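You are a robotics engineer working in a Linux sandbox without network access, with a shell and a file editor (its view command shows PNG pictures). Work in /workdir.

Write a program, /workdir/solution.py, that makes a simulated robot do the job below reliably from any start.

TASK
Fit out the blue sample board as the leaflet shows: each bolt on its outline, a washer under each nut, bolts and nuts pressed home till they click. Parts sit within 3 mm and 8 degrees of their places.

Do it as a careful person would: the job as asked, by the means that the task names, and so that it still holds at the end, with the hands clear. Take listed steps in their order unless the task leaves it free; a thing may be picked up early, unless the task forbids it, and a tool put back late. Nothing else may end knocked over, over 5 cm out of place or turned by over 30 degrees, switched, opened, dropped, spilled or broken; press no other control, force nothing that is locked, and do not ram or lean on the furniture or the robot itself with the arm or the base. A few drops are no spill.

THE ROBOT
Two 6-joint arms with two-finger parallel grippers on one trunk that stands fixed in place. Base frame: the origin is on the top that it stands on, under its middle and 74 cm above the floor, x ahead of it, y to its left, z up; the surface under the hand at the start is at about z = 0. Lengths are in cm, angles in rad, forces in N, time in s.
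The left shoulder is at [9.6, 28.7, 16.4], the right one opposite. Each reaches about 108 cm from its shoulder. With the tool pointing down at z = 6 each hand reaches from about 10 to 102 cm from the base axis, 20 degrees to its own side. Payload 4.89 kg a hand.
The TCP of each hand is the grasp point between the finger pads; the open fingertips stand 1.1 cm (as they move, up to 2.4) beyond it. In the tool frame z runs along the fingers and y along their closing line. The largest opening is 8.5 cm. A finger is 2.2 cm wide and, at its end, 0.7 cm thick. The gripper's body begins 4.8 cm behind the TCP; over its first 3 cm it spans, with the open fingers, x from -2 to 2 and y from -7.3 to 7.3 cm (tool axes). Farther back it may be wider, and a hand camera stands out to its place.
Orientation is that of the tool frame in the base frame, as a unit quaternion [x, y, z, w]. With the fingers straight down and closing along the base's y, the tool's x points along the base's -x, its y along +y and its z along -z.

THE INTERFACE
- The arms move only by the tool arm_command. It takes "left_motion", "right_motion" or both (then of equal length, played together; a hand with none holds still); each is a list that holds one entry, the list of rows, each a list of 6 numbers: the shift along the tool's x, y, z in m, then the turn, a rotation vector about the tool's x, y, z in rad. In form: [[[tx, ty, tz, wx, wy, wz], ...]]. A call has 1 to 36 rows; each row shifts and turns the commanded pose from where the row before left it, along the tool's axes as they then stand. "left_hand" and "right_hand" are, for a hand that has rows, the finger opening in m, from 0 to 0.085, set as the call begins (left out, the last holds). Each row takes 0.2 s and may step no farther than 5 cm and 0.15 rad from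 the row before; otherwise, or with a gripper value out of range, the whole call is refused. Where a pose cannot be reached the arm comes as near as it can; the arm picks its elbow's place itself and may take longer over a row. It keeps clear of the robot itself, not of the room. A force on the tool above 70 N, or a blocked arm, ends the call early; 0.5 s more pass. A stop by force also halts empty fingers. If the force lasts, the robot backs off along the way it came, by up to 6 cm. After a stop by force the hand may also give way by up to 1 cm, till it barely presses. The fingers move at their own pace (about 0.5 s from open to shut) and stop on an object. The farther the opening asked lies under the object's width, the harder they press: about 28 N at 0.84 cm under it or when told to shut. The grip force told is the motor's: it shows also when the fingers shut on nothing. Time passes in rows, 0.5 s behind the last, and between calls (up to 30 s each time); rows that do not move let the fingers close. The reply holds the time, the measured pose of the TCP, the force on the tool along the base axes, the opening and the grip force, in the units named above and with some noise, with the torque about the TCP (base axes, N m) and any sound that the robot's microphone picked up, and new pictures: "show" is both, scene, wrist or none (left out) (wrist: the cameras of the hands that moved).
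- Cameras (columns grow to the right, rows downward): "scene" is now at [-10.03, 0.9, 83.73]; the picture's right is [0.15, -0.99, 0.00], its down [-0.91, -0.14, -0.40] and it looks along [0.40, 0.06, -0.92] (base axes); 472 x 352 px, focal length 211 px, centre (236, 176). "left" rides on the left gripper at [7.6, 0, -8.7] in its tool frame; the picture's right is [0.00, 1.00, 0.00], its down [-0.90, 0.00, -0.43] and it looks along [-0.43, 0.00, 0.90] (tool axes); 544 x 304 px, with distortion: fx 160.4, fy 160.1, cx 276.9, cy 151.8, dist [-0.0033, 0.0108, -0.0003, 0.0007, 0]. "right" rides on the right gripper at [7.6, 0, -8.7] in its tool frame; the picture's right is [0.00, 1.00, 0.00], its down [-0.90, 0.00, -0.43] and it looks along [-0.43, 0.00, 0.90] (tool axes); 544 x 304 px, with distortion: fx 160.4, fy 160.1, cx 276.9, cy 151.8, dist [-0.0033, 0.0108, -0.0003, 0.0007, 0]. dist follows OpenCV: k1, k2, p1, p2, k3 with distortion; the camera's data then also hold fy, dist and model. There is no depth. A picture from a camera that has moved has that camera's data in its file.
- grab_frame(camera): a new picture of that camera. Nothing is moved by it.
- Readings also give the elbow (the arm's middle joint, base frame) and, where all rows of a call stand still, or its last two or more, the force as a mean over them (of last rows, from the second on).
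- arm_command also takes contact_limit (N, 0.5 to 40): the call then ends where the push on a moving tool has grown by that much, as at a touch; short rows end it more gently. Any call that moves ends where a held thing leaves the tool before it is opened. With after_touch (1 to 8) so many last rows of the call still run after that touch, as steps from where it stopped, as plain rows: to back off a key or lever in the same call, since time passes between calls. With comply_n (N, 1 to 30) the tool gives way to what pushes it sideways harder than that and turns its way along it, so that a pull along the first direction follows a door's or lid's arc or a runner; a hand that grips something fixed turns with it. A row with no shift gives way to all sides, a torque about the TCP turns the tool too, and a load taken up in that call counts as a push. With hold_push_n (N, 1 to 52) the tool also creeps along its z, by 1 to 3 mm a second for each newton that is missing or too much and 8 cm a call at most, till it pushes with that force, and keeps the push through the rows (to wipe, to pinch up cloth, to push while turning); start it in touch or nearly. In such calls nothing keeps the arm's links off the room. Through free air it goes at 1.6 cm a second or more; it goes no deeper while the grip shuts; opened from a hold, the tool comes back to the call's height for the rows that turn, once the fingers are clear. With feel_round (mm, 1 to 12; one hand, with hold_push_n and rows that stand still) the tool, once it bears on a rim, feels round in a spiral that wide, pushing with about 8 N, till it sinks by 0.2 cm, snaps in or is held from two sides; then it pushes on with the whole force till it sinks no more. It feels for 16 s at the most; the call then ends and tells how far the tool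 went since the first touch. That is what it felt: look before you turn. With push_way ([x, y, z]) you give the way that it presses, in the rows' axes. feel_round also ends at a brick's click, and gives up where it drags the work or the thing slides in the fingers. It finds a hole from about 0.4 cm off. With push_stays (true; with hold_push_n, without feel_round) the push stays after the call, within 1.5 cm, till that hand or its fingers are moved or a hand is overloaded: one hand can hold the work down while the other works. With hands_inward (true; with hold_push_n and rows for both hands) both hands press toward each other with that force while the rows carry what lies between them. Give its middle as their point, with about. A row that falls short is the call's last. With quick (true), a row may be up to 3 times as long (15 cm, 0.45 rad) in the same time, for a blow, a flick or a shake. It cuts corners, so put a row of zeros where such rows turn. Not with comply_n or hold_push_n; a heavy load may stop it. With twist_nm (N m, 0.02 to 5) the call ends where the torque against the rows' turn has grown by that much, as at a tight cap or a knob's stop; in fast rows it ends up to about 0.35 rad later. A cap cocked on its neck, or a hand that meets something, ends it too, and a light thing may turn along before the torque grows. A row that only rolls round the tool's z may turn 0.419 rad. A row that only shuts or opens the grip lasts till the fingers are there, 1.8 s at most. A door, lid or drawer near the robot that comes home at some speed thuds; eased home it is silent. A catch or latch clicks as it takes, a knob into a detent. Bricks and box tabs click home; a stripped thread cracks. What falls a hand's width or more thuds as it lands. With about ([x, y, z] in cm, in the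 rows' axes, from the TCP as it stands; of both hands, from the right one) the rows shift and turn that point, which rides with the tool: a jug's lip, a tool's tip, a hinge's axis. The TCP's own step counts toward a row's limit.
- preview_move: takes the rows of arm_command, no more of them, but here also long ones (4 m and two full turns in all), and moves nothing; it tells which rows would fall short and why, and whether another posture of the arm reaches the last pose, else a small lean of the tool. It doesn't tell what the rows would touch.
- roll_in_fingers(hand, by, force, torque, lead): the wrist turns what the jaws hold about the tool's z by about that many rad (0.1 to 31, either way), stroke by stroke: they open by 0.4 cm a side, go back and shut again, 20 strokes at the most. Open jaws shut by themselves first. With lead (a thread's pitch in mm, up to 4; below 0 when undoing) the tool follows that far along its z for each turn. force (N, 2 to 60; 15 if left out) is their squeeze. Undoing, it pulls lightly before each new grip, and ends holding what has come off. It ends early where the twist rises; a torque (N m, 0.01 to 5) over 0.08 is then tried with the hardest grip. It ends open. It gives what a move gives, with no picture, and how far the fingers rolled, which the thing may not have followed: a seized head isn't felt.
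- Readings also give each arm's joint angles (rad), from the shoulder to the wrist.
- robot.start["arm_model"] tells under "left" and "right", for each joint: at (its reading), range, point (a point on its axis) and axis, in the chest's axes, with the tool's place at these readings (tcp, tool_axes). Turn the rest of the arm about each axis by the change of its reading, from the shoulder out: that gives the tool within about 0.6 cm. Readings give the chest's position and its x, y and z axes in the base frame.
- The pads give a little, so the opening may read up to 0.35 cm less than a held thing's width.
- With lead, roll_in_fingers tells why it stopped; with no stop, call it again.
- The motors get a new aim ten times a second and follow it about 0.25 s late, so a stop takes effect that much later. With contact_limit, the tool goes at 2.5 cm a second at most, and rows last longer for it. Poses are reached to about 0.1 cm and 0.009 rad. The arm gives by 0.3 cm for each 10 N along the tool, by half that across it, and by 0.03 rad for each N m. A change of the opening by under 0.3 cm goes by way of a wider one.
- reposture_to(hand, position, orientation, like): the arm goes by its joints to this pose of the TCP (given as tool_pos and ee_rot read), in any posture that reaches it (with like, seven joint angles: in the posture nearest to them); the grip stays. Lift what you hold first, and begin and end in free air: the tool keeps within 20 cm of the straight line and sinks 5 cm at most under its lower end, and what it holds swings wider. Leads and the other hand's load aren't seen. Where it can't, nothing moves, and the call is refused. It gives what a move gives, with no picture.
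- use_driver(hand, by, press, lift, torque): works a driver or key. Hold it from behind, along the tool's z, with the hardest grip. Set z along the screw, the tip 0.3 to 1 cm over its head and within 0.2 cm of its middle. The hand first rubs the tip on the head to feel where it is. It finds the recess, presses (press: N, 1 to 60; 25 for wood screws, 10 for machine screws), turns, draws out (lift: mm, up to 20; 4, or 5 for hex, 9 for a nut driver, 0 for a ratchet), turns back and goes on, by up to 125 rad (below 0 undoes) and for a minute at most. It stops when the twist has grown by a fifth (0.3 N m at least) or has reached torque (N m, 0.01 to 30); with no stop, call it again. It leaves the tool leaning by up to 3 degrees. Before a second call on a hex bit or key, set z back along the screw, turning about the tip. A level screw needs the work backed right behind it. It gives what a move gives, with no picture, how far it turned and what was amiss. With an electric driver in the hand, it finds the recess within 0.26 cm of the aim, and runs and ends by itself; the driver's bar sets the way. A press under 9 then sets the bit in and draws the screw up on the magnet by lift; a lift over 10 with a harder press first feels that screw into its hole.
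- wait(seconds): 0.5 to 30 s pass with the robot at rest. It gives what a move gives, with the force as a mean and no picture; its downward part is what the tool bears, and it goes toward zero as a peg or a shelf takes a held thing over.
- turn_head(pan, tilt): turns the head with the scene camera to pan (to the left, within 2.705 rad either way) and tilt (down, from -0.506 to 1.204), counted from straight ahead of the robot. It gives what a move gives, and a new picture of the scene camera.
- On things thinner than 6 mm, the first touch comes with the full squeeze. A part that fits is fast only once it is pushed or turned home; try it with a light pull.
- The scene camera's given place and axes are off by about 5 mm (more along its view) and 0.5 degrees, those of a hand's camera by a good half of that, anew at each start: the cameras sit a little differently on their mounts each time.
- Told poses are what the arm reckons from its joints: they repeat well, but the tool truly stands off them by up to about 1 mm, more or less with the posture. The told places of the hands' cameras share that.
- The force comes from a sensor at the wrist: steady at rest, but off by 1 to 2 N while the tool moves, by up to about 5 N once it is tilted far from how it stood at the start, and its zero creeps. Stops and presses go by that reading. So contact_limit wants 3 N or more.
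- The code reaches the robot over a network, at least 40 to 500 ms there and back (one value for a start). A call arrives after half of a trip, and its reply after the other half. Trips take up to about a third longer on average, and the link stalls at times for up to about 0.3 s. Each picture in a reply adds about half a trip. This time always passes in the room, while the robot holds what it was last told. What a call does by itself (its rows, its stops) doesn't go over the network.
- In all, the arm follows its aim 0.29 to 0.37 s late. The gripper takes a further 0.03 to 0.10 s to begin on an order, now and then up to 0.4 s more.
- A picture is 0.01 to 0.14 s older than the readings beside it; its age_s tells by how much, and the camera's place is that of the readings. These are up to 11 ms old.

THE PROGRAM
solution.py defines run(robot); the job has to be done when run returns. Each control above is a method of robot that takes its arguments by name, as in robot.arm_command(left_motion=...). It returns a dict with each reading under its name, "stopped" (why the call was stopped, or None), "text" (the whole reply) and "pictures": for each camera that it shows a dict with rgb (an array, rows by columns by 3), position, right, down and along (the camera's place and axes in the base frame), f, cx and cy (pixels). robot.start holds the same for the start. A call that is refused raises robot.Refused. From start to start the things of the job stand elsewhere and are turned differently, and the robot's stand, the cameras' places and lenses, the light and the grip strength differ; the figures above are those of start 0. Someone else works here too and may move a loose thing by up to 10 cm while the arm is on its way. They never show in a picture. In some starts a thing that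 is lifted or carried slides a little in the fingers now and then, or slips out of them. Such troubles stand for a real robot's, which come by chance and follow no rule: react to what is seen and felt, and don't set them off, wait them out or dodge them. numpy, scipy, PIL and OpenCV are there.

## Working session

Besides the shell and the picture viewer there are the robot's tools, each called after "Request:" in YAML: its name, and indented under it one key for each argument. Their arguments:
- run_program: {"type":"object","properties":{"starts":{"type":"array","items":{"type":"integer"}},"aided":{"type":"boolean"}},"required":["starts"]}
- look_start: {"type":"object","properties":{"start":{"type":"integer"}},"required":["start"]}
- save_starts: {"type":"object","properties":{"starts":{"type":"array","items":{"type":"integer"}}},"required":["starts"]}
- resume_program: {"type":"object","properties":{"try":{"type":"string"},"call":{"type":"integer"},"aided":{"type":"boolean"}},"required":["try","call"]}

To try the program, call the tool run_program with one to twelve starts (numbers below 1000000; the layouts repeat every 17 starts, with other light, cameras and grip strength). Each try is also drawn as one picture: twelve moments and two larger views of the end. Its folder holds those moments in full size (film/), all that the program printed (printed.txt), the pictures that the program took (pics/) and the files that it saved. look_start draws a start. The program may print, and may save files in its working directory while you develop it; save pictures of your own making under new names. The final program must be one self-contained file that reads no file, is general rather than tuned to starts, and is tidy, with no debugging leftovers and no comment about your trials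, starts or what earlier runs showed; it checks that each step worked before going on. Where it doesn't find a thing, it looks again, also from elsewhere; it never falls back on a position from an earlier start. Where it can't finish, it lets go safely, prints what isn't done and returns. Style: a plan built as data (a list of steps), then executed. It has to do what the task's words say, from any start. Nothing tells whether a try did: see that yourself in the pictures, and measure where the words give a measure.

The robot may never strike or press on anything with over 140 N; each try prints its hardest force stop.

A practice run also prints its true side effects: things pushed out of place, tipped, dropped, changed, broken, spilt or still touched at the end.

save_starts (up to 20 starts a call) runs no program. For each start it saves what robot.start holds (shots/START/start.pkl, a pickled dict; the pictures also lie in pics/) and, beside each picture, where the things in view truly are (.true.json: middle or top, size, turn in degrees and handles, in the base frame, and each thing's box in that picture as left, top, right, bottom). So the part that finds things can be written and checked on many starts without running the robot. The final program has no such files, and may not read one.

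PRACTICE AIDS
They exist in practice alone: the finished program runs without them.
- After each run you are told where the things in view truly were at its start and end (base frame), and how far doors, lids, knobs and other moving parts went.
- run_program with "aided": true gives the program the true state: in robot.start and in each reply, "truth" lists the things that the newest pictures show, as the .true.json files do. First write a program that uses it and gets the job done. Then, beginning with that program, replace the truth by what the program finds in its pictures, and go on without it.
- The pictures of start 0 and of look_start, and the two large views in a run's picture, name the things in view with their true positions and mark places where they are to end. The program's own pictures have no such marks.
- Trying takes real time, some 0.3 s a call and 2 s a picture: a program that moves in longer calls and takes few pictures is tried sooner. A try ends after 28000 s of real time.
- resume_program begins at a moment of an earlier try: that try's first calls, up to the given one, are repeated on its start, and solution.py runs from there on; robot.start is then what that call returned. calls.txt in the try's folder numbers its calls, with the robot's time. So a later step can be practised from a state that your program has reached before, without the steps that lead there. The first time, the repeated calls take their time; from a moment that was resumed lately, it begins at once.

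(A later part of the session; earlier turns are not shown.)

View /workdir/v/a.png

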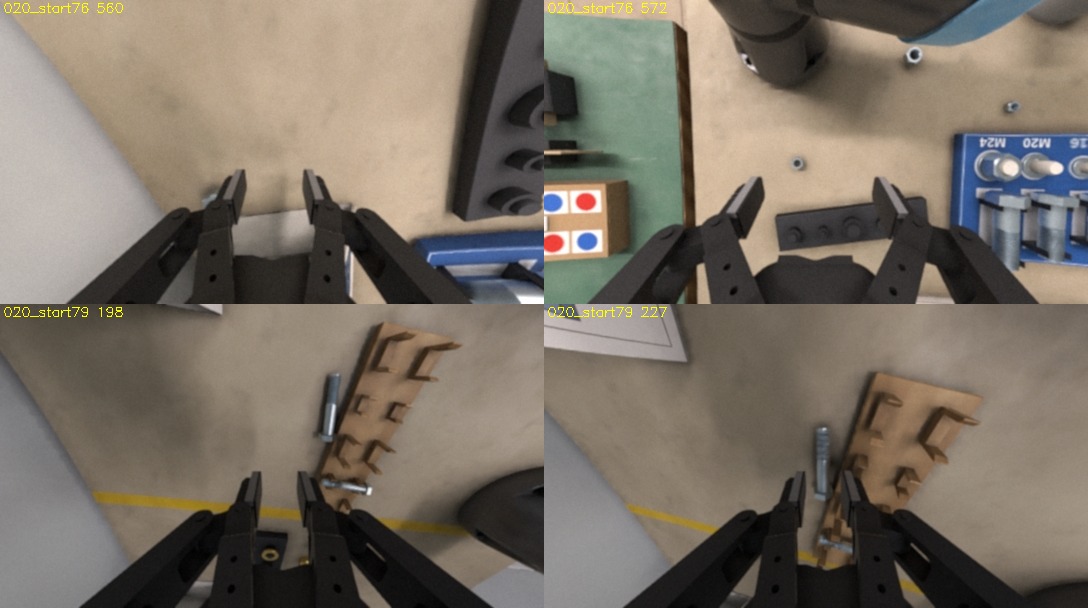

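```bash
cd /workdir && wc -l src/*.py && cat dev/build.py dev/ed.py && cat src/a_head.py src/b_view.py
```

```text
  181 src/a_head.py
  116 src/b_view.py
  137 src/c_board.py
  198 src/d_parts.py
  195 src/e_arm.py
  126 src/f_grasp.py
  622 src/g_job.py
 1575 total
import sys,glob,re
s=''.join(open(f).read() for f in sorted(glob.glob('/workdir/src/[a-y]_*.py')))
if 'final' in sys.argv: s=''.join(l for l in s.splitlines(True) if not l.rstrip().endswith('#dev'))
else:
    for extra in sys.argv[1:]: s+='\n'+open(extra).read()
    s+=open('/workdir/dev/devtail.py').read()
s=re.sub(r'\n+(# -{64} )',r'\n\n\n\1',s)
compile(s,'s','exec'); open('/workdir/solution.py','w').write(s); print(len(s.splitlines()),'lines')
def sub(name,*pairs):
    import glob
    p=glob.glob(f'/workdir/src/{name}_*.py')[0] if len(name)==1 else name; s=open(p).read()
    for a,b in zip(pairs[::2],pairs[1::2]):
        if isinstance(a,tuple):
            i=s.index(a[0]); j=s.index(a[1],i) if a[1] else len(s); s=s[:i]+b+s[j:]
        else:
            assert s.count(a)==1,(s.count(a),a); s=s.replace(a,b)
    open(p,'w').write(s)
"""Fit out the blue sample board: five bolts, then five washers, then five nuts.

Lengths are in cm, angles in rad and forces in N. A frame is a pair (position, rotation matrix).
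The pose of a loose part is (x, y, z, yaw, pitch), that of the board (x, y, z, yaw).
"""
from collections import namedtuple
from contextlib import suppress
from functools import lru_cache
from itertools import groupby, islice, product

import cv2
import numpy as np
from scipy.optimize import least_squares
from scipy.spatial.transform import Rotation

# ---------------------------------------------------------------- the kit

Size = namedtuple("Size", "name thread flats head length washer washer_high nut_high")
SIZES = (
    Size("M10", 1.0, 1.7, 0.64, 6.64, 2.0, 0.20, 0.8),
    Size("M12", 1.2, 1.9, 0.75, 7.25, 2.4, 0.25, 1.0),
    Size("M16", 1.6, 2.4, 1.00, 8.00, 3.0, 0.30, 1.3),
    Size("M20", 2.0, 3.0, 1.25, 9.25, 3.7, 0.30, 1.6),
    Size("M24", 2.4, 3.6, 1.50, 10.5, 4.4, 0.40, 1.9),
)

# The board's x runs from M10 to M24, its y from the pegs to the tips of the bolts.
BOARD_HALF = np.array([16.5, 10.0])
BOARD_TOP = 2.07
BORDER_LINE = (16.17, 9.71)
COLUMN_X = (-12.69, -6.49, -0.29, 5.91, 12.11)
PEG_Y = -5.0
HEAD_Y = -1.4
LEAFLET_HALF_WIDTH, LEAFLET_DEPTH, LEAFLET_LEAN, LEAFLET_HEIGHT = 21.0, 19.0, 13.4, 26.5


class Part(namedtuple("Part", "kind column")):
    """A bolt (x toward its tip), a washer or a nut (x toward a corner), with the origin in its middle."""

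    def __str__(self):
        return f"{self.size.name} {self.kind}"

    @property
    def size(self):
        return SIZES[self.column]

    @property
    def width(self):
        """What the fingers span when they hold it."""
        return {"bolt": self.size.thread, "washer": self.size.washer, "nut": self.size.flats}[self.kind]

    @property
    def height(self):
        return {"bolt": self.size.thread, "washer": self.size.washer_high, "nut": self.size.nut_high}[self.kind]

    @property
    def lying_z(self):
        """Height of its middle over the surface that it lies on."""
        return 0.27 * self.size.flats + 0.23 * self.size.thread if self.kind == "bolt" else self.height / 2

    @property
    def seat(self):
        """Its place, in the board's axes from the middle of the board's face."""
        size, x = self.size, COLUMN_X[self.column]
        if self.kind == "bolt":
            return np.array([x, HEAD_Y + size.length / 2, size.flats / np.sqrt(3) + 0.22])
        return np.array([x, PEG_Y, self.height / 2 + (size.washer_high if self.kind == "nut" else 0.0)])


# ---------------------------------------------------------------- geometry

UP = np.array([0.0, 0.0, 1.0])
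FINGERS_DOWN = np.diag([-1.0, 1.0, -1.0])


def wrap(angle, period=2 * np.pi):
    return (angle + period / 2) % period - period / 2


def norm(vectors):
    return np.linalg.norm(vectors, axis=-1)


def rotation(vector):
    return Rotation.from_rotvec(vector).as_matrix()


def turn_between(axes, other):
    """The rotation vector, in the first axes, that takes them to the other."""
    return Rotation.from_matrix(axes.T @ other).as_rotvec()


def turned(yaw, pitch=0.0):
    """Rotation matrices for a pitch about y followed by a yaw about z."""
    yaw, pitch = np.broadcast_arrays(yaw, pitch)
    c, s, cp, sp = np.cos(yaw), np.sin(yaw), np.cos(pitch), np.sin(pitch)
    entries = [c * cp, -s, c * sp, s * cp, c, s * sp, -sp, 0 * c, cp]
    return np.stack(entries, -1).reshape(yaw.shape + (3, 3))


def pointing_down(yaw, lean=0.0, roll=0.0):
    """Tool axes with the fingers down and the hand camera looking toward yaw."""
    return turned(yaw) @ FINGERS_DOWN @ rotation([roll, lean, 0.0])


def at_height(point, z):
    return np.array([point[0], point[1], z])


def raised(frame, by):
    return frame[0] + by * UP, frame[1]


def frame_of(pose):
    return pose[..., :3], turned(pose[..., 3], pose[..., 4])


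def placed(frame, points):
    """Points given in one frame, or in a stack of frames, in the base's axes."""
    return frame[0][..., None, :] + points @ np.swapaxes(frame[1], -1, -2)


def from_board(board, points):
    return board[:3] + np.asarray(points) @ turned(board[3]).T


def to_board(board, points):
    return (np.asarray(points) - board[:3]) @ turned(board[3])


def over_board(board, points):
    return np.all(np.abs(to_board(board, points[..., :3])[..., :2]) < BOARD_HALF, -1)


def grid(*axes):
    return np.stack(np.meshgrid(*axes, indexing="ij"), -1).reshape(-1, len(axes)).astype(float)


def circle(count):
    angles = np.arange(count) * 2 * np.pi / count
    return np.stack([np.cos(angles), np.sin(angles), 0 * angles], -1)


def segment_distance(points, a, b):
    a, b = np.asarray(a, float), np.asarray(b, float)
    along = np.clip((points - a) @ (b - a) / max((b - a) @ (b - a), 1e-9), 0, 1)
    return norm(points - a - along[..., None] * (b - a))


def climb(score, start, spread, rounds=9, count=120):
    """Maximise a vectorised score by sampling ever closer round the best samples."""
    random = np.random.default_rng(0)
    best, spread = np.array(start, float), np.array(spread, float)
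    for _ in range(rounds):
        steps = random.normal(size=(count // 2, len(best))) * spread
        samples = np.vstack([best, best + steps, best - steps])
        best = samples[np.argsort(-score(samples))[:5]].mean(0)
        spread *= 0.7
    return best


def fingertip(opening):
    """How far the fingertips stand beyond the TCP: they swing on links as the gripper closes."""
    link = 5.7
    return 2.4 - 0.92 * (link - np.sqrt(link ** 2 - (opening / 2 - 0.5) ** 2))


def hand_pieces(opening):
    """The corners of the convex pieces of the gripper, in the tool frame."""
    y, z = opening / 2, fingertip(opening)
    outlines = (
        (1.1, [(y, z), (y + 0.7, z), (y + 1.4, z - 1.9), (y + 1.4, z - 3.8), (y, z - 3.8)]),
        (1.5, [(y, z - 3.8), (y + 1.6, z - 3.6), (y + 3.2, z - 4.8), (y + 3.2, z - 5.8), (y, z - 5.8)]),
        (2.0, [(y + 0.1, z - 4.2), (y + 1.5, z - 4.2), (y + 3.1, z - 5.3), (6.9, -9.0), (0.6, -8.0)]),
    )
    palm = [np.vstack([circle(12) * (3.3, 3.6, 0) - 5.9 * UP, circle(12) * (3.9, 4.3, 0) - 9.0 * UP]),
            grid([-1.6, 1.6], [-2.1, 2.1], [-9.0, -5.0])]
    return palm + [np.array([(x, side * b, c) for x in (-half, half) for b, c in outline])
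                   for side in (-1, 1) for half, outline in outlines]


# ---------------------------------------------------------------- pictures

CAMERA_IN_TOOL = np.array([7.62, 0.0, -8.68])


def ramp(value, low, high):
    return np.clip((value - low) / (high - low), 0, 1)


def sample(image, pixels):
    """Bilinear samples of an image; zero outside it."""
    flat = pixels.reshape(-1, 2).astype(np.float32)
    padded = np.zeros((len(flat) // 512 + 1, 512, 2), np.float32)
    padded.reshape(-1, 2)[:len(flat)] = flat
    values = cv2.remap(image, padded, None, cv2.INTER_LINEAR)
    return values.reshape(-1, *image.shape[2:])[:len(flat)].reshape(pixels.shape[:-1] + image.shape[2:])


class View:
    """A picture with its camera's place. Its layers are tint (log of blue over red) and shade (log of
    brightness), both counted from the table's own, how surely the pixel shows paint rather than steel, and
    whether the hand leaves it free."""

    def __init__(self, picture, tool=None, opening=None, mount=np.zeros(6), board=None):
        self.rgb = cv2.GaussianBlur(np.asarray(picture["rgb"], np.float32), (0, 0), 0.6)
        self.focal = np.array([picture["f"], picture.get("fy", picture["f"])])
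        self.centre = np.array([picture["cx"], picture["cy"]])
        self.distortion = picture.get("dist", np.zeros(5))
        told = np.array([picture["right"], picture["down"], picture["along"]]).T
        self.told_axes = Rotation.from_matrix(told).as_matrix()
        self.told_origin = np.array(picture["position"]) if tool is None else tool[0] + tool[1] @ CAMERA_IN_TOOL
        self.tool = tool
        self.set_mount(mount)
        self.layers = self._layers(self._free_pixels(opening, 3 if mount.any() else 13), self._board_pixels(board))

    def set_mount(self, mount):
        """Correct the camera's told place by a shift and a turn in its own axes."""
        self.origin = self.told_origin + self.told_axes @ mount[:3]
        self.axes = self.told_axes @ rotation(mount[3:])

    def project(self, points):
        local = (np.asarray(points) - self.origin) @ self.axes
        depth = np.maximum(local[..., 2], 0.2)
        x, y = local[..., 0] / depth, local[..., 1] / depth
        k1, k2, p1, p2, k3 = self.distortion
        xc, yc = np.clip(x, -2.5, 2.5), np.clip(y, -2.5, 2.5)
        r2 = xc * xc + yc * yc
        gain = 1 + r2 * (k1 + r2 * (k2 + r2 * k3))
        return self.centre + self.focal * np.stack([x * gain + 2 * p1 * xc * yc + p2 * (r2 + 2 * xc * xc),
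                                                    y * gain + 2 * p2 * xc * yc + p1 * (r2 + 2 * yc * yc)], -1)

    def read(self, points):
        """Tint, shade, paint and visibility at these places."""
        tint, shade, paint, free = np.moveaxis(sample(self.layers, self.project(points)), -1, 0)
        return tint, shade, paint, free > 0.99

    def detail(self, points):
        """Weight of this view for these places: grows with the pixels it has for a level square cm."""
        offset = self.origin - points
        return (offset[..., 2] / norm(offset) ** 3 * 400) ** 2

    def shows_ground(self, points, on_board):
        """Whether the bare board, or else the bare table, shows at these places."""
        tint, shade, _, seen = self.read(points)
        return seen & np.where(on_board, tint > 0.85, (np.abs(tint) < 0.12) & (shade > -0.9))

    def erase(self, points):
        """Paint table over a thing that has been taken away."""
        mask = np.zeros(self.rgb.shape[:2], np.uint8)
        self._fill(mask, points, 1)
        self.layers[cv2.dilate(mask, None) > 0, :3] = 0

    def _fill(self, mask, points, value):
        cv2.fillConvexPoly(mask, cv2.convexHull(np.round(self.project(points)).astype(np.int32)), value)

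    def _free_pixels(self, opening, margin):
        free = np.ones(self.rgb.shape[:2], np.uint8)
        if self.tool is not None:
            for piece in hand_pieces(opening):
                self._fill(free, placed(self.tool, piece), 0)
        return cv2.erode(free, np.ones((margin, margin), np.uint8))

    def _board_pixels(self, board):
        mask = np.zeros(self.rgb.shape[:2], np.uint8)
        if board is not None:
            self._fill(mask, from_board(board, grid(*((-half, half) for half in BOARD_HALF + 0.2), [0])), 1)
        return mask

    def _layers(self, free, on_board):
        red, green, blue = np.log(np.moveaxis(self.rgb, -1, 0) + 8)
        layers = np.dstack([blue - red, np.log(self.rgb.mean(-1) + 8), green - (red + blue) / 2, free])
        layers = layers.astype(np.float32)
        pixels = self.project(grid(np.arange(-4, 56, 0.7), np.arange(-46, 70, 0.7), [0]))
        top = sample(layers, pixels)
        clipped = sample(self.rgb, pixels)[:, 0] > 245
        glaring = (clipped * top[:, 3]).sum() > 0.1 * top[:, 3].sum()
        usable = (top[:, 3] > 0.99) & (top[:, 0] > -0.6) & (top[:, 0] < -0.04)
        top = top[usable & ~clipped if (usable & ~clipped).sum() > 100 else usable]
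        if len(top):
            counts, edges = np.histogram(top[:, 0], np.arange(-0.62, 0, 0.02))
            commonest = edges[np.convolve(counts, [1, 2, 3, 2, 1], "same").argmax()] + 0.01
            layers[..., :3] -= np.median(top[np.abs(top[:, 0] - commonest) < 0.06, :3], 0)
        if glaring:
            layers[..., 0] *= 1 - ramp(self.rgb[..., 0], 240, 251) * (1 - 0.6 * ramp(blue - red, -0.03, 0))
        # Broad glare is the table's; narrow white highlights are steel.
        narrow = cv2.morphologyEx(layers[..., 1], cv2.MORPH_TOPHAT, np.ones((17, 17), np.uint8))
        highlight = ramp(narrow, 0.15, 0.4) * ramp(self.rgb.min(-1), 190, 225)
        layers[..., 0] += highlight * np.maximum(0.33 - layers[..., 0], 0)
        # The next table is greener than steel; the board's print and pegs are a shade redder.
        tint, _, greenness, _ = np.moveaxis(layers, -1, 0)
        green_over_red = cv2.GaussianBlur(greenness + np.interp(tint, (0, 0.34, 0.6), (0, 0.17, 0.19)), (0, 0), 0.6)
        printed = on_board * ramp(green_over_red, 0.135, 0.11) * (1 - highlight)
        layers[..., 2] = np.maximum(ramp(greenness, 0.1, 0.17), printed)
        return layers
```

```bash
cd /workdir && cat src/g_job.py | head -520
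```

```text
# ---------------------------------------------------------------- the job

TABLE = ((-6, 63), (-56, 69))
SUPPORTS = {"bolt": (0.0, 1.7), "washer": (0.0, 2.6), "nut": (0.0,)}
STRAY_SUPPORTS = (0.0, 1.2, BOARD_TOP, 2.8, 3.8)
STRAY_REACH = 12
LENIENCY = 0.13
BOLT_LEEWAY = 0.35
DRAG = 3.5
# x, y, z, yaw and lean of the left hand as it surveys its side of the table
STATIONS = ((12, 14, 12, -2.8, 0), (27, 36, 16, 0, 0.4), (42, 50, 16, 0, 0.2), (44, 24, 16, 0, 0))

Sighting = namedtuple("Sighting", "score pose views")


def square(middle, reach):
    return [(value - reach, value + reach) for value in middle[:2]]


class Job:
    def __init__(self, robot):
        self.link = Link(robot)
        self.arms = {side: Arm(self.link, side) for side in ("left", "right")}
        self.arm = None             # the arm at work; the other is parked
        self.board = None
        self.leaflet = None
        self.surveys = [[]]         # lists of views, each of one state of the table
        self.doubts = []            # (part, pose) where a part was sought in vain
        self.tried = {}             # part: the grasps that have failed since it was last moved
        self.strays = {}            # part: where it was lost, or last seen since
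        self.carried = None         # (part, the frame from which it was taken)
        self.fitted = []

    def use(self, arm):
        """Bring this arm over the table, and the other one out of its way."""
        if arm is not self.arm:
            if self.arm:
                self.arm.park()
            self.arm = arm
            arm.unpark()
        return arm

    def arms_for(self, *points):
        return sorted(self.arms.values(), key=lambda arm: sum(map(arm.strain, points)) - (arm is self.arm))

    def allows(self, frame, opening):
        """A quick test of a frame against the arm's range and the leaflet."""
        _, reach, _, spin, _, _ = self.arm.polar((frame[0] - 20 * frame[1][:, 2], frame[1]))
        return 10 < reach < 90 and abs(spin) < 2.95 and clear_of_leaflet(frame, opening, self.leaflet)

    def look_from(self, frames):
        """Views from those of these frames that the hand can go to."""
        for frame in frames:
            if clear_of_leaflet(frame, self.arm.opening, self.leaflet) and self.arm.reaches(frame):
                self.arm.travel(frame)
                yield self.arm.look(self.board)

    # ------------------------------------------------------------ getting to know the table

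    def look_over_table(self):
        for arm in self.arms.values():
            arm.park()
        self.arm = None
        for pan, tilt in ((0.0, 1.15), (0.25, 1.0), (-0.25, 1.0)):
            view = View(self.link.call("turn_head", pan=pan, tilt=tilt)["pictures"]["scene"])
            board = spot_board(view)
            if board is not None:
                self.board, self.leaflet = board, find_leaflet(view)
                trace('   leaflet', self.leaflet, 'board', self.board)  #dev
                for arm in self.arms.values():
                    arm.fence = self.leaflet[0] - 5
                return
        raise Setback("the board is not in sight")

    def calibrate_camera(self, side):
        arm = self.use(self.arms[side])
        x, y = np.clip(self.board[0], 25, self.leaflet[0] - 8), self.board[1]
        views = list(self.look_from(arm.over((x, y + aside), TRAVEL_Z, spin)
                                    for aside, spin in ((5, -2.3), (-5, -0.8), (5, 0.8), (-5, 2.3))))
        result = calibrate(views) if len(views) > 2 else None
        if result is None:
            self.look_over_table()
            raise Setback("the views of the board don't agree")
        arm.mount, self.board = result
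        self.surveys[-1] += views
        keep('mount', side, arm.mount)  #dev

    def survey(self, side):
        arm = self.use(self.arms[side])
        arm.grip(WIDE_OPEN)
        self.surveys[-1] += self.look_from((np.array([x, arm.sign * y, z], float), pointing_down(arm.sign * yaw, lean))
                                           for x, y, z, yaw, lean in STATIONS)

    def look_round(self, point):
        arm = self.use(self.arms_for(point)[0])
        arm.grip(WIDE_OPEN)
        self.surveys.append(list(self.look_from(arm.freed(arm.over(point, TRAVEL_Z, spin)) for spin in (-2.1, 0, 2.1))))
        return self.surveys[-1]

    def find_board(self):
        """Bring the board's pose up to date: it is loose, and may have been moved."""
        board = track_board(self.arm.look(), self.board)
        if board is None:
            frames = (self.arm.freed(self.arm.over(self.board, SURVEY_Z, spin)) for spin in (0, 1.5, -1.5))
            guesses = ((view, spot_board(view)) for view in self.look_from(frames))
            found = (track_board(view, guess) for view, guess in guesses if guess is not None)
            board = next((board for board in found if board is not None), None)
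        if board is None:
            raise Setback("the board is not in sight")
        self.board = board

    # ------------------------------------------------------------ finding a part

    def rivals(self, part):
        """The loose parts that might be taken for this one."""
        others = (Part(kind, column) for kind in SUPPORTS for column in range(len(SIZES)))
        return [other for other in others if other != part and other not in self.fitted
                and (other.kind == "bolt") == (part.kind == "bolt")
                and abs(np.log(other.width / part.width)) < (0.3 if other.kind == part.kind else 0.2)]

    def may_lie_at(self, part, pose):
        if over_board(self.board, pose):
            taken = (other.seat for other in self.fitted if other.column != part.column)
            return (part in self.strays and pose[2] > BOARD_TOP
                    and all(norm((to_board(self.board, pose[:3]) - seat)[:2]) > 1 for seat in taken))
        depth, across, _ = (pose[:3] - self.leaflet) @ turned(self.leaflet[2])
        return (norm(pose[:2]) > 4.5 and all(norm(pose[:2] - arm.base) > 7.5 for arm in self.arms.values())
                and depth < (0.5 if abs(across) < LEAFLET_HALF_WIDTH - 0.5 else LEAFLET_DEPTH))

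    def rival_score(self, part, pose, views):
        """How well the likeliest other part explains what shows at this pose, on this part's scale of scores."""
        scores = [0.0]
        for other in self.rivals(part):
            alike = other.kind == part.kind
            for support in (pose[2] - part.lying_z,) if alike else SUPPORTS[other.kind]:
                start = slid(part, pose, views, other, support + other.lying_z) * (1, 1, 1, 1, alike)
                scores.append(settle(other, start, views)[0] + GOOD_FIT[part.kind] - GOOD_FIT[other.kind])
        return max(scores)

    def search(self, part, views, area, doubts=()):
        """The likeliest place of the part in these views. A place counts less where it is in doubt, where it suits
        another part better, or where steel lay already before the part strayed."""
        stray = part in self.strays
        poses = likely_poses(part, views, area, STRAY_SUPPORTS if stray else SUPPORTS[part.kind],
                             lambda pose: self.may_lie_at(part, pose), 12 if stray else 6)
        best, least = Sighting(-np.inf, None, views), GOOD_FIT[part.kind] - LENIENCY
        for fit, pose in sorted((settle(part, pose, views, stray) for pose in poses), key=lambda found: -found[0]):
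            before, now = (steel_at(seen, placed(frame_of(pose), spine(part))).mean() for seen in (self.surveys[0], views))
            fallen_here = stray and before < 0.6 * now
            doubt = 0.2 * sum(other == part and norm(pose[:2] - spot[:2]) < 1.5 for other, spot in doubts)
            score = fit - 0.2 * (stray and not fallen_here)
            if score > max(least, best.score + doubt):
                trace(f'      candidate {fit:.2f} {score - doubt:.2f} rival {self.rival_score(part, pose, views):.2f}', pose, truth_error(part, pose))  #dev
                score -= (0.5 if fallen_here else 2) * max(self.rival_score(part, pose, views) - fit, 0)
                if score > max(least, best.score + doubt):
                    best = Sighting(score - doubt, pose, views)
        return best

    def find_upright(self, part, views):
        """The top of a stray nut or washer that stands on its rim: a new patch of steel amid bare ground; or None."""
        xs, ys = (np.arange(low, high, 0.2) for low, high in square(self.strays[part], STRAY_REACH))
        feet = grid(xs, ys, [0])
        feet[:, 2] = self.floor_under(feet)
        tops = feet + 0.9 * part.width * UP

        def blurred(values, width):
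            return cv2.GaussianBlur(values.astype(np.float32).reshape(len(xs), -1), (0, 0), width / 0.2).ravel()

        new = blurred(steel_at(views, tops), 0.16 * part.width) - 3 * blurred(steel_at(self.surveys[0], tops), 0.6)
        new *= blurred(np.any([view.shows_ground(feet, feet[:, 2] > 0) for view in views], 0), part.width / 2) > 0.3
        for other in self.fitted:
            new *= footprint(other, (to_board(self.board, tops) - other.seat) @ turned(np.pi / 2)) > 0.7
        top = tops[new.argmax()]
        trace(f'      upright {new.max():.2f}', top, truth_error(part, np.append(top, (0, 0))))  #dev
        return top if new.max() > 0.25 and self.may_lie_at(part, top) else None

    def drag(self, part, tops, views):
        """Set the shut fingertips on one of these points of a part, and draw it toward bare ground: that frees it
        from an edge, or tips it over where it stands on its rim. Tells whether there was room for that."""
        arm, blocks = self.use(self.arms_for(tops[0])[0]), fixtures(self.fitted)
        arm.grip(0.0)
        options = sorted(drags(tops, views, over_board(self.board, tops.mean(0))), key=lambda option: option[2])
        free = ((frame, way) for frame, way, _ in options
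                if all(self.allows(end, 0) and intrusion(end, 0, self.board, blocks) < -0.1
                       for end in (frame, (frame[0] + DRAG * way, frame[1]))))
        frame, way = next((option for option in islice(free, 20) if arm.reaches(option[0])), (None, None))
        if frame is None:
            return False
        arm.travel(raised(frame, 2))
        unloaded = arm.force
        if arm.lower(raised(frame, -0.6)):
            self.press(unloaded, self.link.clicks, 0)
        trace('      drag', part, arm.polar(frame), way, arm.position - frame[0], arm.force - unloaded)  #dev
        arm.shift(DRAG * way, step=0.4, contact_limit=15)
        trace('      dragged', arm.position - frame[0], arm.force - unloaded)  #dev
        self.strays[part] = tops.mean(0) + DRAG * way
        self.tried.pop(part, None)
        arm.back_off()
        return True

    def search_round(self, part):
        views = self.look_round(self.strays[part])
        keep('stray', part, self.strays[part], len(views), self.board, [tuple(p) for p in self.fitted], self.leaflet)  #dev
        return self.search(part, views, square(self.strays[part], STRAY_REACH), self.doubts)

    def sightings(self, part):
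        """What shows of the part round the place where it was lost, then in the surveys at hand, then in new ones,
        and last after tipping over what stands on its rim."""
        near = self.search_round(part) if part in self.strays else None
        if near:
            yield near
        yield max((self.search(part, views, TABLE, self.doubts) for views in self.surveys[:1] + self.surveys[1:][-2:]),
                  key=lambda sighting: sighting.score)
        self.surveys.append([])
        for arm in self.arms_for():
            self.survey(arm.side)
            yield self.search(part, self.surveys[-1], TABLE, self.doubts)
        for _ in range(2 if near and part.kind != "bolt" else 0):
            top = self.find_upright(part, near.views) if near.score < GOOD_FIT[part.kind] - LENIENCY else None
            if top is not None and self.drag(part, top[None], near.views):
                near = self.search_round(part)
                yield near

    def fell_in_place(self, part):
        """Whether this is a washer that was lost over its own peg and lies round it."""
        ring = from_board(self.board, part.seat + spine(part))
        return (part.kind == "washer" and part in self.strays and norm((ring.mean(0) - self.strays[part])[:2]) < 3
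                and np.mean([steel_at([view], ring) for view in self.look_round(self.strays[part])]) > 0.48)

    def locate(self, part):
        """Where the part seems to be. Once it has been lost or missed, a weak sighting is the last resort."""
        wary = part in self.strays or any(other == part for other, _ in self.doubts)
        found = []
        for sighting in self.sightings(part):
            if sighting.pose is not None:
                found.append(sighting)
                if not wary or sighting.score > GOOD_FIT[part.kind]:
                    break
        if not found:
            raise Setback("it is not in sight")
        return max(found, key=lambda sighting: sighting.score)

    def forget(self, part, pose):
        """Strike the part from the surveys at a place that it has left."""
        rim = placed(frame_of(pose), outline(part)[0])
        for views in self.surveys:
            for view in views:
                view.erase(np.vstack([rim, rim - 0.7 * part.height * UP]))

    def forget_if_gone(self, part, pose, views):
        rim = placed(frame_of(pose), outline(part)[0])
        if any(view.shows_ground(rim, over_board(self.board, pose)).mean() > 0.7 for view in views):
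            self.forget(part, pose)

    def approach(self, part, pose, grasp):
        """Bring the hand over the place where the part was seen, and look for it closely from two sides."""
        position, axes = hover(grasp.frame)
        asides = ((-4, 6, 0), (-4, -6, 0), (0, 0, 0), (-6, 0, 0), (5, 0, 0))
        views = list(islice(self.look_from((at_height(position + axes @ aside, TRAVEL_Z), axes) for aside in asides), 2))
        keep('close', part, pose, len(views), self.board, [tuple(p) for p in self.fitted], self.leaflet)  #dev
        found = self.search(part, views, square(pose, 2))
        if found.score < GOOD_FIT[part.kind]:
            found = max(found, self.search(part, views, square(pose, 15), self.doubts), key=lambda other: other.score)
        if found.pose is None or norm((found.pose - pose)[:2]) > 2.5:
            self.doubts.append((part, pose))
            self.forget_if_gone(part, pose, views)
        if found.pose is None:
            raise Setback("it isn't where it was seen")
        if part in self.strays and found.score > GOOD_FIT[part.kind]:
            self.strays[part] = found.pose[:3]
        return found

    # ------------------------------------------------------------ taking a part

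    def floor_under(self, points):
        return BOARD_TOP * over_board(self.board, points)

    def choose_grasp(self, part, sighting):
        """The best grasp with which the arm at work can both take the part and set it; None if there is none."""
        arm, pose, floor, blocks = self.arm, sighting.pose, self.floor_under(sighting.pose), fixtures(self.fitted)
        near = norm((arm.position - pose[:3])[:2]) < 12
        if floor:
            blocks = blocks[1:]

        def cost(grasp):
            turning = norm(turn_between(arm.axes, grasp.frame[1])) if near else abs(arm.polar(grasp.frame)[3])
            repeats = sum(likeness(grasp, other) for other in self.tried.get(part, ()))
            by_post = ramp(norm(placed(grasp.frame, CAMERA_IN_TOOL)[0, :2]), 14, 6)
            return (grasp.cost + 0.2 * turning + 5 * repeats + by_post
                    + 4 * ramp(intrusion(*grasp[:2], self.board, blocks), -0.25, 0.1)
                    + 4 * crowding(*grasp[:2], sighting.views, floor > 0))

        free = (grasp for grasp in grasps(part, pose, floor)
                if self.allows(*grasp[:2]) and intrusion(*grasp[:2], self.board, blocks) < 0.1)
        out_of_reach = []
        for grasp in sorted(free, key=cost):
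            if not any(np.allclose(grasp.frame[1], axes) for axes in out_of_reach):
                if arm.reaches(grasp.frame) and self.choose_setting(part, [grasp.hold]):
                    trace('      grasp', arm.side, round(cost(grasp), 2), arm.polar(grasp.frame), round(grasp.opening, 2), grasp.hold[0], len(out_of_reach), round(intrusion(*grasp[:2], self.board, blocks), 2))  #dev
                    return grasp
                out_of_reach.append(grasp.frame[1])
        return None

    def find_grasp(self, part):
        """A close sighting of the part, and a grasp for the arm then at work. A part that leaves the fingers no
        room, or has escaped them twice, is first drawn into the open."""
        sighting, close = self.locate(part), False
        for _ in range(8):
            pose = sighting.pose
            for arm in self.arms_for() if close else self.arms_for(pose, from_board(self.board, part.seat)):
                self.use(arm).grip(part.width + 1.7)
                grasp = self.choose_grasp(part, sighting)
                if grasp:
                    break
            if grasp is None or close and part in self.strays and len(self.tried.get(part, ())) > 1:
                tops = placed(frame_of(pose), spine(part)[::3])
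                if sighting.score > GOOD_FIT[part.kind] and self.drag(part, tops, sighting.views):
                    self.forget(part, pose)
                    sighting, close = self.locate(part), False
                    continue
            if grasp is None:
                self.doubts.append((part, pose))
                break
            if close:
                return sighting, grasp
            sighting = self.approach(part, pose, grasp)
            close = norm(sighting.pose[:2] - pose[:2]) < 2.5
        raise Setback("neither hand has room to take it")

    def pick(self, part):
        """Take the part; gives its frame in the tool's axes."""
        sighting, grasp = self.find_grasp(part)
        arm = self.arm
        self.tried.setdefault(part, []).append(grasp)
        standoff = part.height + 1.5
        arm.travel(backed(grasp.frame, standoff))
        view = arm.look(self.board)
        keep('pick', part, sighting.pose, len(sighting.views) + 1)  #dev
        _, pose = fit_part(part, sighting.pose, sighting.views + [view], 0.4 * np.array(SPREADS[part.kind]))
        score, _ = fit_part(part, pose, [view], (0.03, 0.03, 0, 0, 0))
        trace(f'      exact {score:.2f}', pose, truth_error(part, pose))  #dev
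        if score < GOOD_FIT[part.kind]:
            self.doubts.append((part, pose))
        if score < 0.6 * GOOD_FIT[part.kind]:
            self.forget_if_gone(part, sighting.pose, [view])
            raise Setback("it isn't under the hand")
        grasp = min((other for other in grasps(part, pose, self.floor_under(pose)) if other.opening == grasp.opening),
                    key=lambda other: norm(other.hold[0] - grasp.hold[0]) + 5 * norm(turn_between(other.frame[1], arm.axes)),
                    default=grasp)
        hold = self.close_on(part, grasp, standoff - 0.6)
        keep('grip', part, hold)  #dev
        if not self.spans(part):
            if part in self.strays or any(self.spans(other) for other in self.rivals(part)):
                self.doubts.append((part, pose))
            raise Setback(f"the fingers closed to {arm.opening} cm")
        self.carried = part, arm.frame
        del self.tried[part]
        self.doubts = [doubt for doubt in self.doubts if doubt[0] != part]
        self.forget(part, pose)
        return hold

    def close_on(self, part, grasp, standoff):
        """Go down round the part and shut the fingers; gives the hold that results."""
        arm = self.arm
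        arm.grip(grasp.opening)
        arm.home_in(backed(grasp.frame, standoff), contact_limit=5)
        touched = arm.lower(grasp.frame, 4.5)
        miss = arm.position - grasp.frame[0]
        if miss[2] > grasp.slack + 0.1 or norm(miss[:2]) > 0.4 + 0.4 * miss[2]:
            raise Setback("the fingers don't get down beside it")
        hold = grasp.hold[0] - miss @ arm.axes * (1, 0, 1), grasp.hold[1]
        if touched and part.height < 0.3:
            self.pinch(part, hold)
        else:
            arm.move(opening=part.width - 1.0, rest=5)
        trace('      grip', arm.opening, 'miss', miss, 'F', arm.force, touched)  #dev
        return hold

    def pinch(self, part, hold):
        """Lift a thin washer off its floor with hardly any squeeze: with more, the rounded fingertips ride over it."""
        arm, floor = self.arm, raised(self.arm.frame, -0.3)
        for squeeze in (0.08, 0.12, 0.04) * 2:
            arm.grip(part.width + 0.5)
            arm.lower(floor)
            arm.grip(part.width - squeeze)
            arm.shift(2.5 * UP, step=0.5)
            trace('      pinched', arm.opening)  #dev
            if steel_at([arm.look()], placed(arm.frame, placed(hold, spine(part)))).mean() > 0.5:
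                return
        raise Setback("it stayed behind")

    def spans(self, part):
        """Whether the fingers have closed on something of just this part's width."""
        return -0.05 * part.width - 0.07 < self.arm.opening - part.width < 0.08

    def holds(self, part):
        return self.arm.opening > part.width - 0.4

    # ------------------------------------------------------------ setting a part

    def choose_setting(self, part, holds):
        """The easiest of these holds, with a turn on the board, in which the arm reaches the part's place."""
        def cost(setting):
            _, _, _, spin, lean, _ = self.arm.polar(seat_frame(part, self.board, *setting))
            return abs(spin) + 5 * abs(np.sin(setting[1])) + 40 * abs(lean)

        for setting in sorted(product(holds, seat_turns(part)), key=cost):
            frame = seat_frame(part, self.board, *setting)
            if self.allows(frame, part.width + 1) and self.arm.reaches(frame):
                return setting
        return None

    def line_up(self, part, setting, offset):
        """Come down, watching the board, to this offset in its axes from the part's place; gives the tool's frame
        at that place."""
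        def aim():
            position, axes = seat_frame(part, self.board, *setting)
            return position + turned(self.board[3]) @ offset, axes

        for _ in range(3):
            self.arm.travel(hover(aim()))
            self.find_board()
            self.arm.travel(raised(aim(), 0.4))
            self.find_board()
            if norm(self.arm.position - aim()[0]) < 0.8:
                self.arm.home_in(aim())
                return seat_frame(part, self.board, *setting)
        raise Setback("the board doesn't stay in sight")

    def feel_for_clip(self, entry, unloaded):
        """Lower a bolt into the mouth of its clips, then slide it along till its head touches the first of them."""
        arm, onward = self.arm, turned(self.board[3])[:, 1]
        for frame in (entry, raised(entry, -0.5)):
            if arm.lower(frame, 5):
                arm.lower(frame, 5)
            for step in (BOLT_LEEWAY - 0.1, 0.12, 0.12, 0.12, 0.12, 0.12):
                arm.shift(step * onward, rest=2)
                push = (unloaded - arm.force) @ onward
                trace('      slide', round((arm.position - entry[0]) @ onward - BOLT_LEEWAY, 2), round(arm.position[2] - entry[0][2], 2), round(push, 1))  #dev
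                if push > 3:
                    arm.shift(-(push / STIFFNESS[0] + 0.1) * onward, rest=1)
                    return
        raise Setback("its head doesn't meet the clip")

    def press(self, unloaded, clicks, most):
        """Push down step by step, giving way sideways, till the push has grown to the most; tells whether a
        further click came before that."""
        arm = self.arm
        for _ in range(20):
            load = arm.force - unloaded
            trace('      press', arm.position, load, self.link.clicks - clicks)  #dev
            if self.link.clicks > clicks or load[2] > most:
                break
            arm.shift(np.append(np.clip(0.7 * load[:2] / STIFFNESS[:2], -0.1, 0.1), -0.15), rest=2)
        clicked = self.link.clicks > clicks
        arm.shift(0.7 * (arm.force - unloaded - 6 * UP) / STIFFNESS, rest=2)
        trace('      eased', arm.force - unloaded, self.link.clicks - clicks)  #dev
        return clicked

    def place(self, part, hold):
        """Set the part that the hand holds in its place, and let go of it."""
        arm, size, setting = self.arm, part.size, self.choose_setting(part, [hold])
        if setting is None:
            raise Setback("its place is out of reach")
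        entry = (0, -BOLT_LEEWAY, size.thread) if part.kind == "bolt" else (0, 0, size.washer_high + size.nut_high)
        seat = self.line_up(part, setting, entry + 0.9 * UP)
        keep('over', part, hold, self.board)  #dev
        trace('      over', truth_seat(part), 'F', arm.force)  #dev
        if not self.holds(part):
            raise Setback("it has left the fingers")
        arm.move(rest=2)
        unloaded, clicks = arm.force, self.link.clicks
        if part.kind == "bolt":
            self.feel_for_clip((at_height(arm.position, seat[0][2] + 0.65 * size.thread), seat[1]), unloaded)
            seat = at_height(arm.position, seat[0][2]), seat[1]
        arm.lower(raised(seat, -0.2))
        trace('      in', arm.position - seat[0], 'F', arm.force - unloaded)  #dev
        down = seat[0][2] + (WASHER_FALL + 0.45 if part.kind == "washer" else 0.6)
        if part.kind != "bolt" and arm.position[2] > down:
            arm.move(rest=3, hold_push_n=8, feel_round=5, push_way=(-UP @ arm.axes).tolist())
            trace('      felt', arm.position - seat[0], 'F', arm.force - unloaded)  #dev
        if part.kind != "washer" and self.holds(part):
            self.press(unloaded, clicks, 20)
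        if self.link.clicks <= clicks and not (self.holds(part) and arm.position[2] < down):
            raise Setback("it didn't go home")
        arm.grip(part.width + 0.7)
        self.note_fitted(part)
        arm.travel(hover(arm.frame))
        arm.look()  #dev
        keep('done', part, self.board)  #dev
        trace('      done', self.link.clicks - clicks, truth_seat(part))  #dev
        if part.kind != "washer" and self.link.clicks <= clicks:
            self.press_home(part)

    def note_fitted(self, part):
        self.carried = None
        self.strays.pop(part, None)
        self.fitted.append(part)

    def press_home(self, part):
        """Press a part that lies in its place with the fingertips: a bolt on its shank, a nut on both sides of its peg."""
        for arm in self.arms_for(from_board(self.board, part.seat)):
            self.use(arm).grip(0.0 if part.kind == "bolt" else part.size.thread)
            setting = self.choose_setting(part, touches(part))
            if setting:
                break
        else:
            raise Setback(f"neither hand reaches the {part}")
        seat = self.line_up(part, setting, 1.2 * UP)
        unloaded, clicks = arm.force, self.link.clicks
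        arm.lower(raised(seat, -0.2))
        trace('      touch', part, arm.position - seat[0], 'F', arm.force - unloaded)  #dev
        if not self.press(unloaded, clicks, 10) and abs(arm.position[2] - seat[0][2]) > 0.35:
            self.fitted.remove(part)
            self.strays[part] = arm.position
            raise Setback(f"the {part} has left its place")
        arm.travel(hover(arm.frame))
        trace('      repressed', self.link.clicks - clicks, truth_seat(part))  #dev

    def fit(self, part):
```

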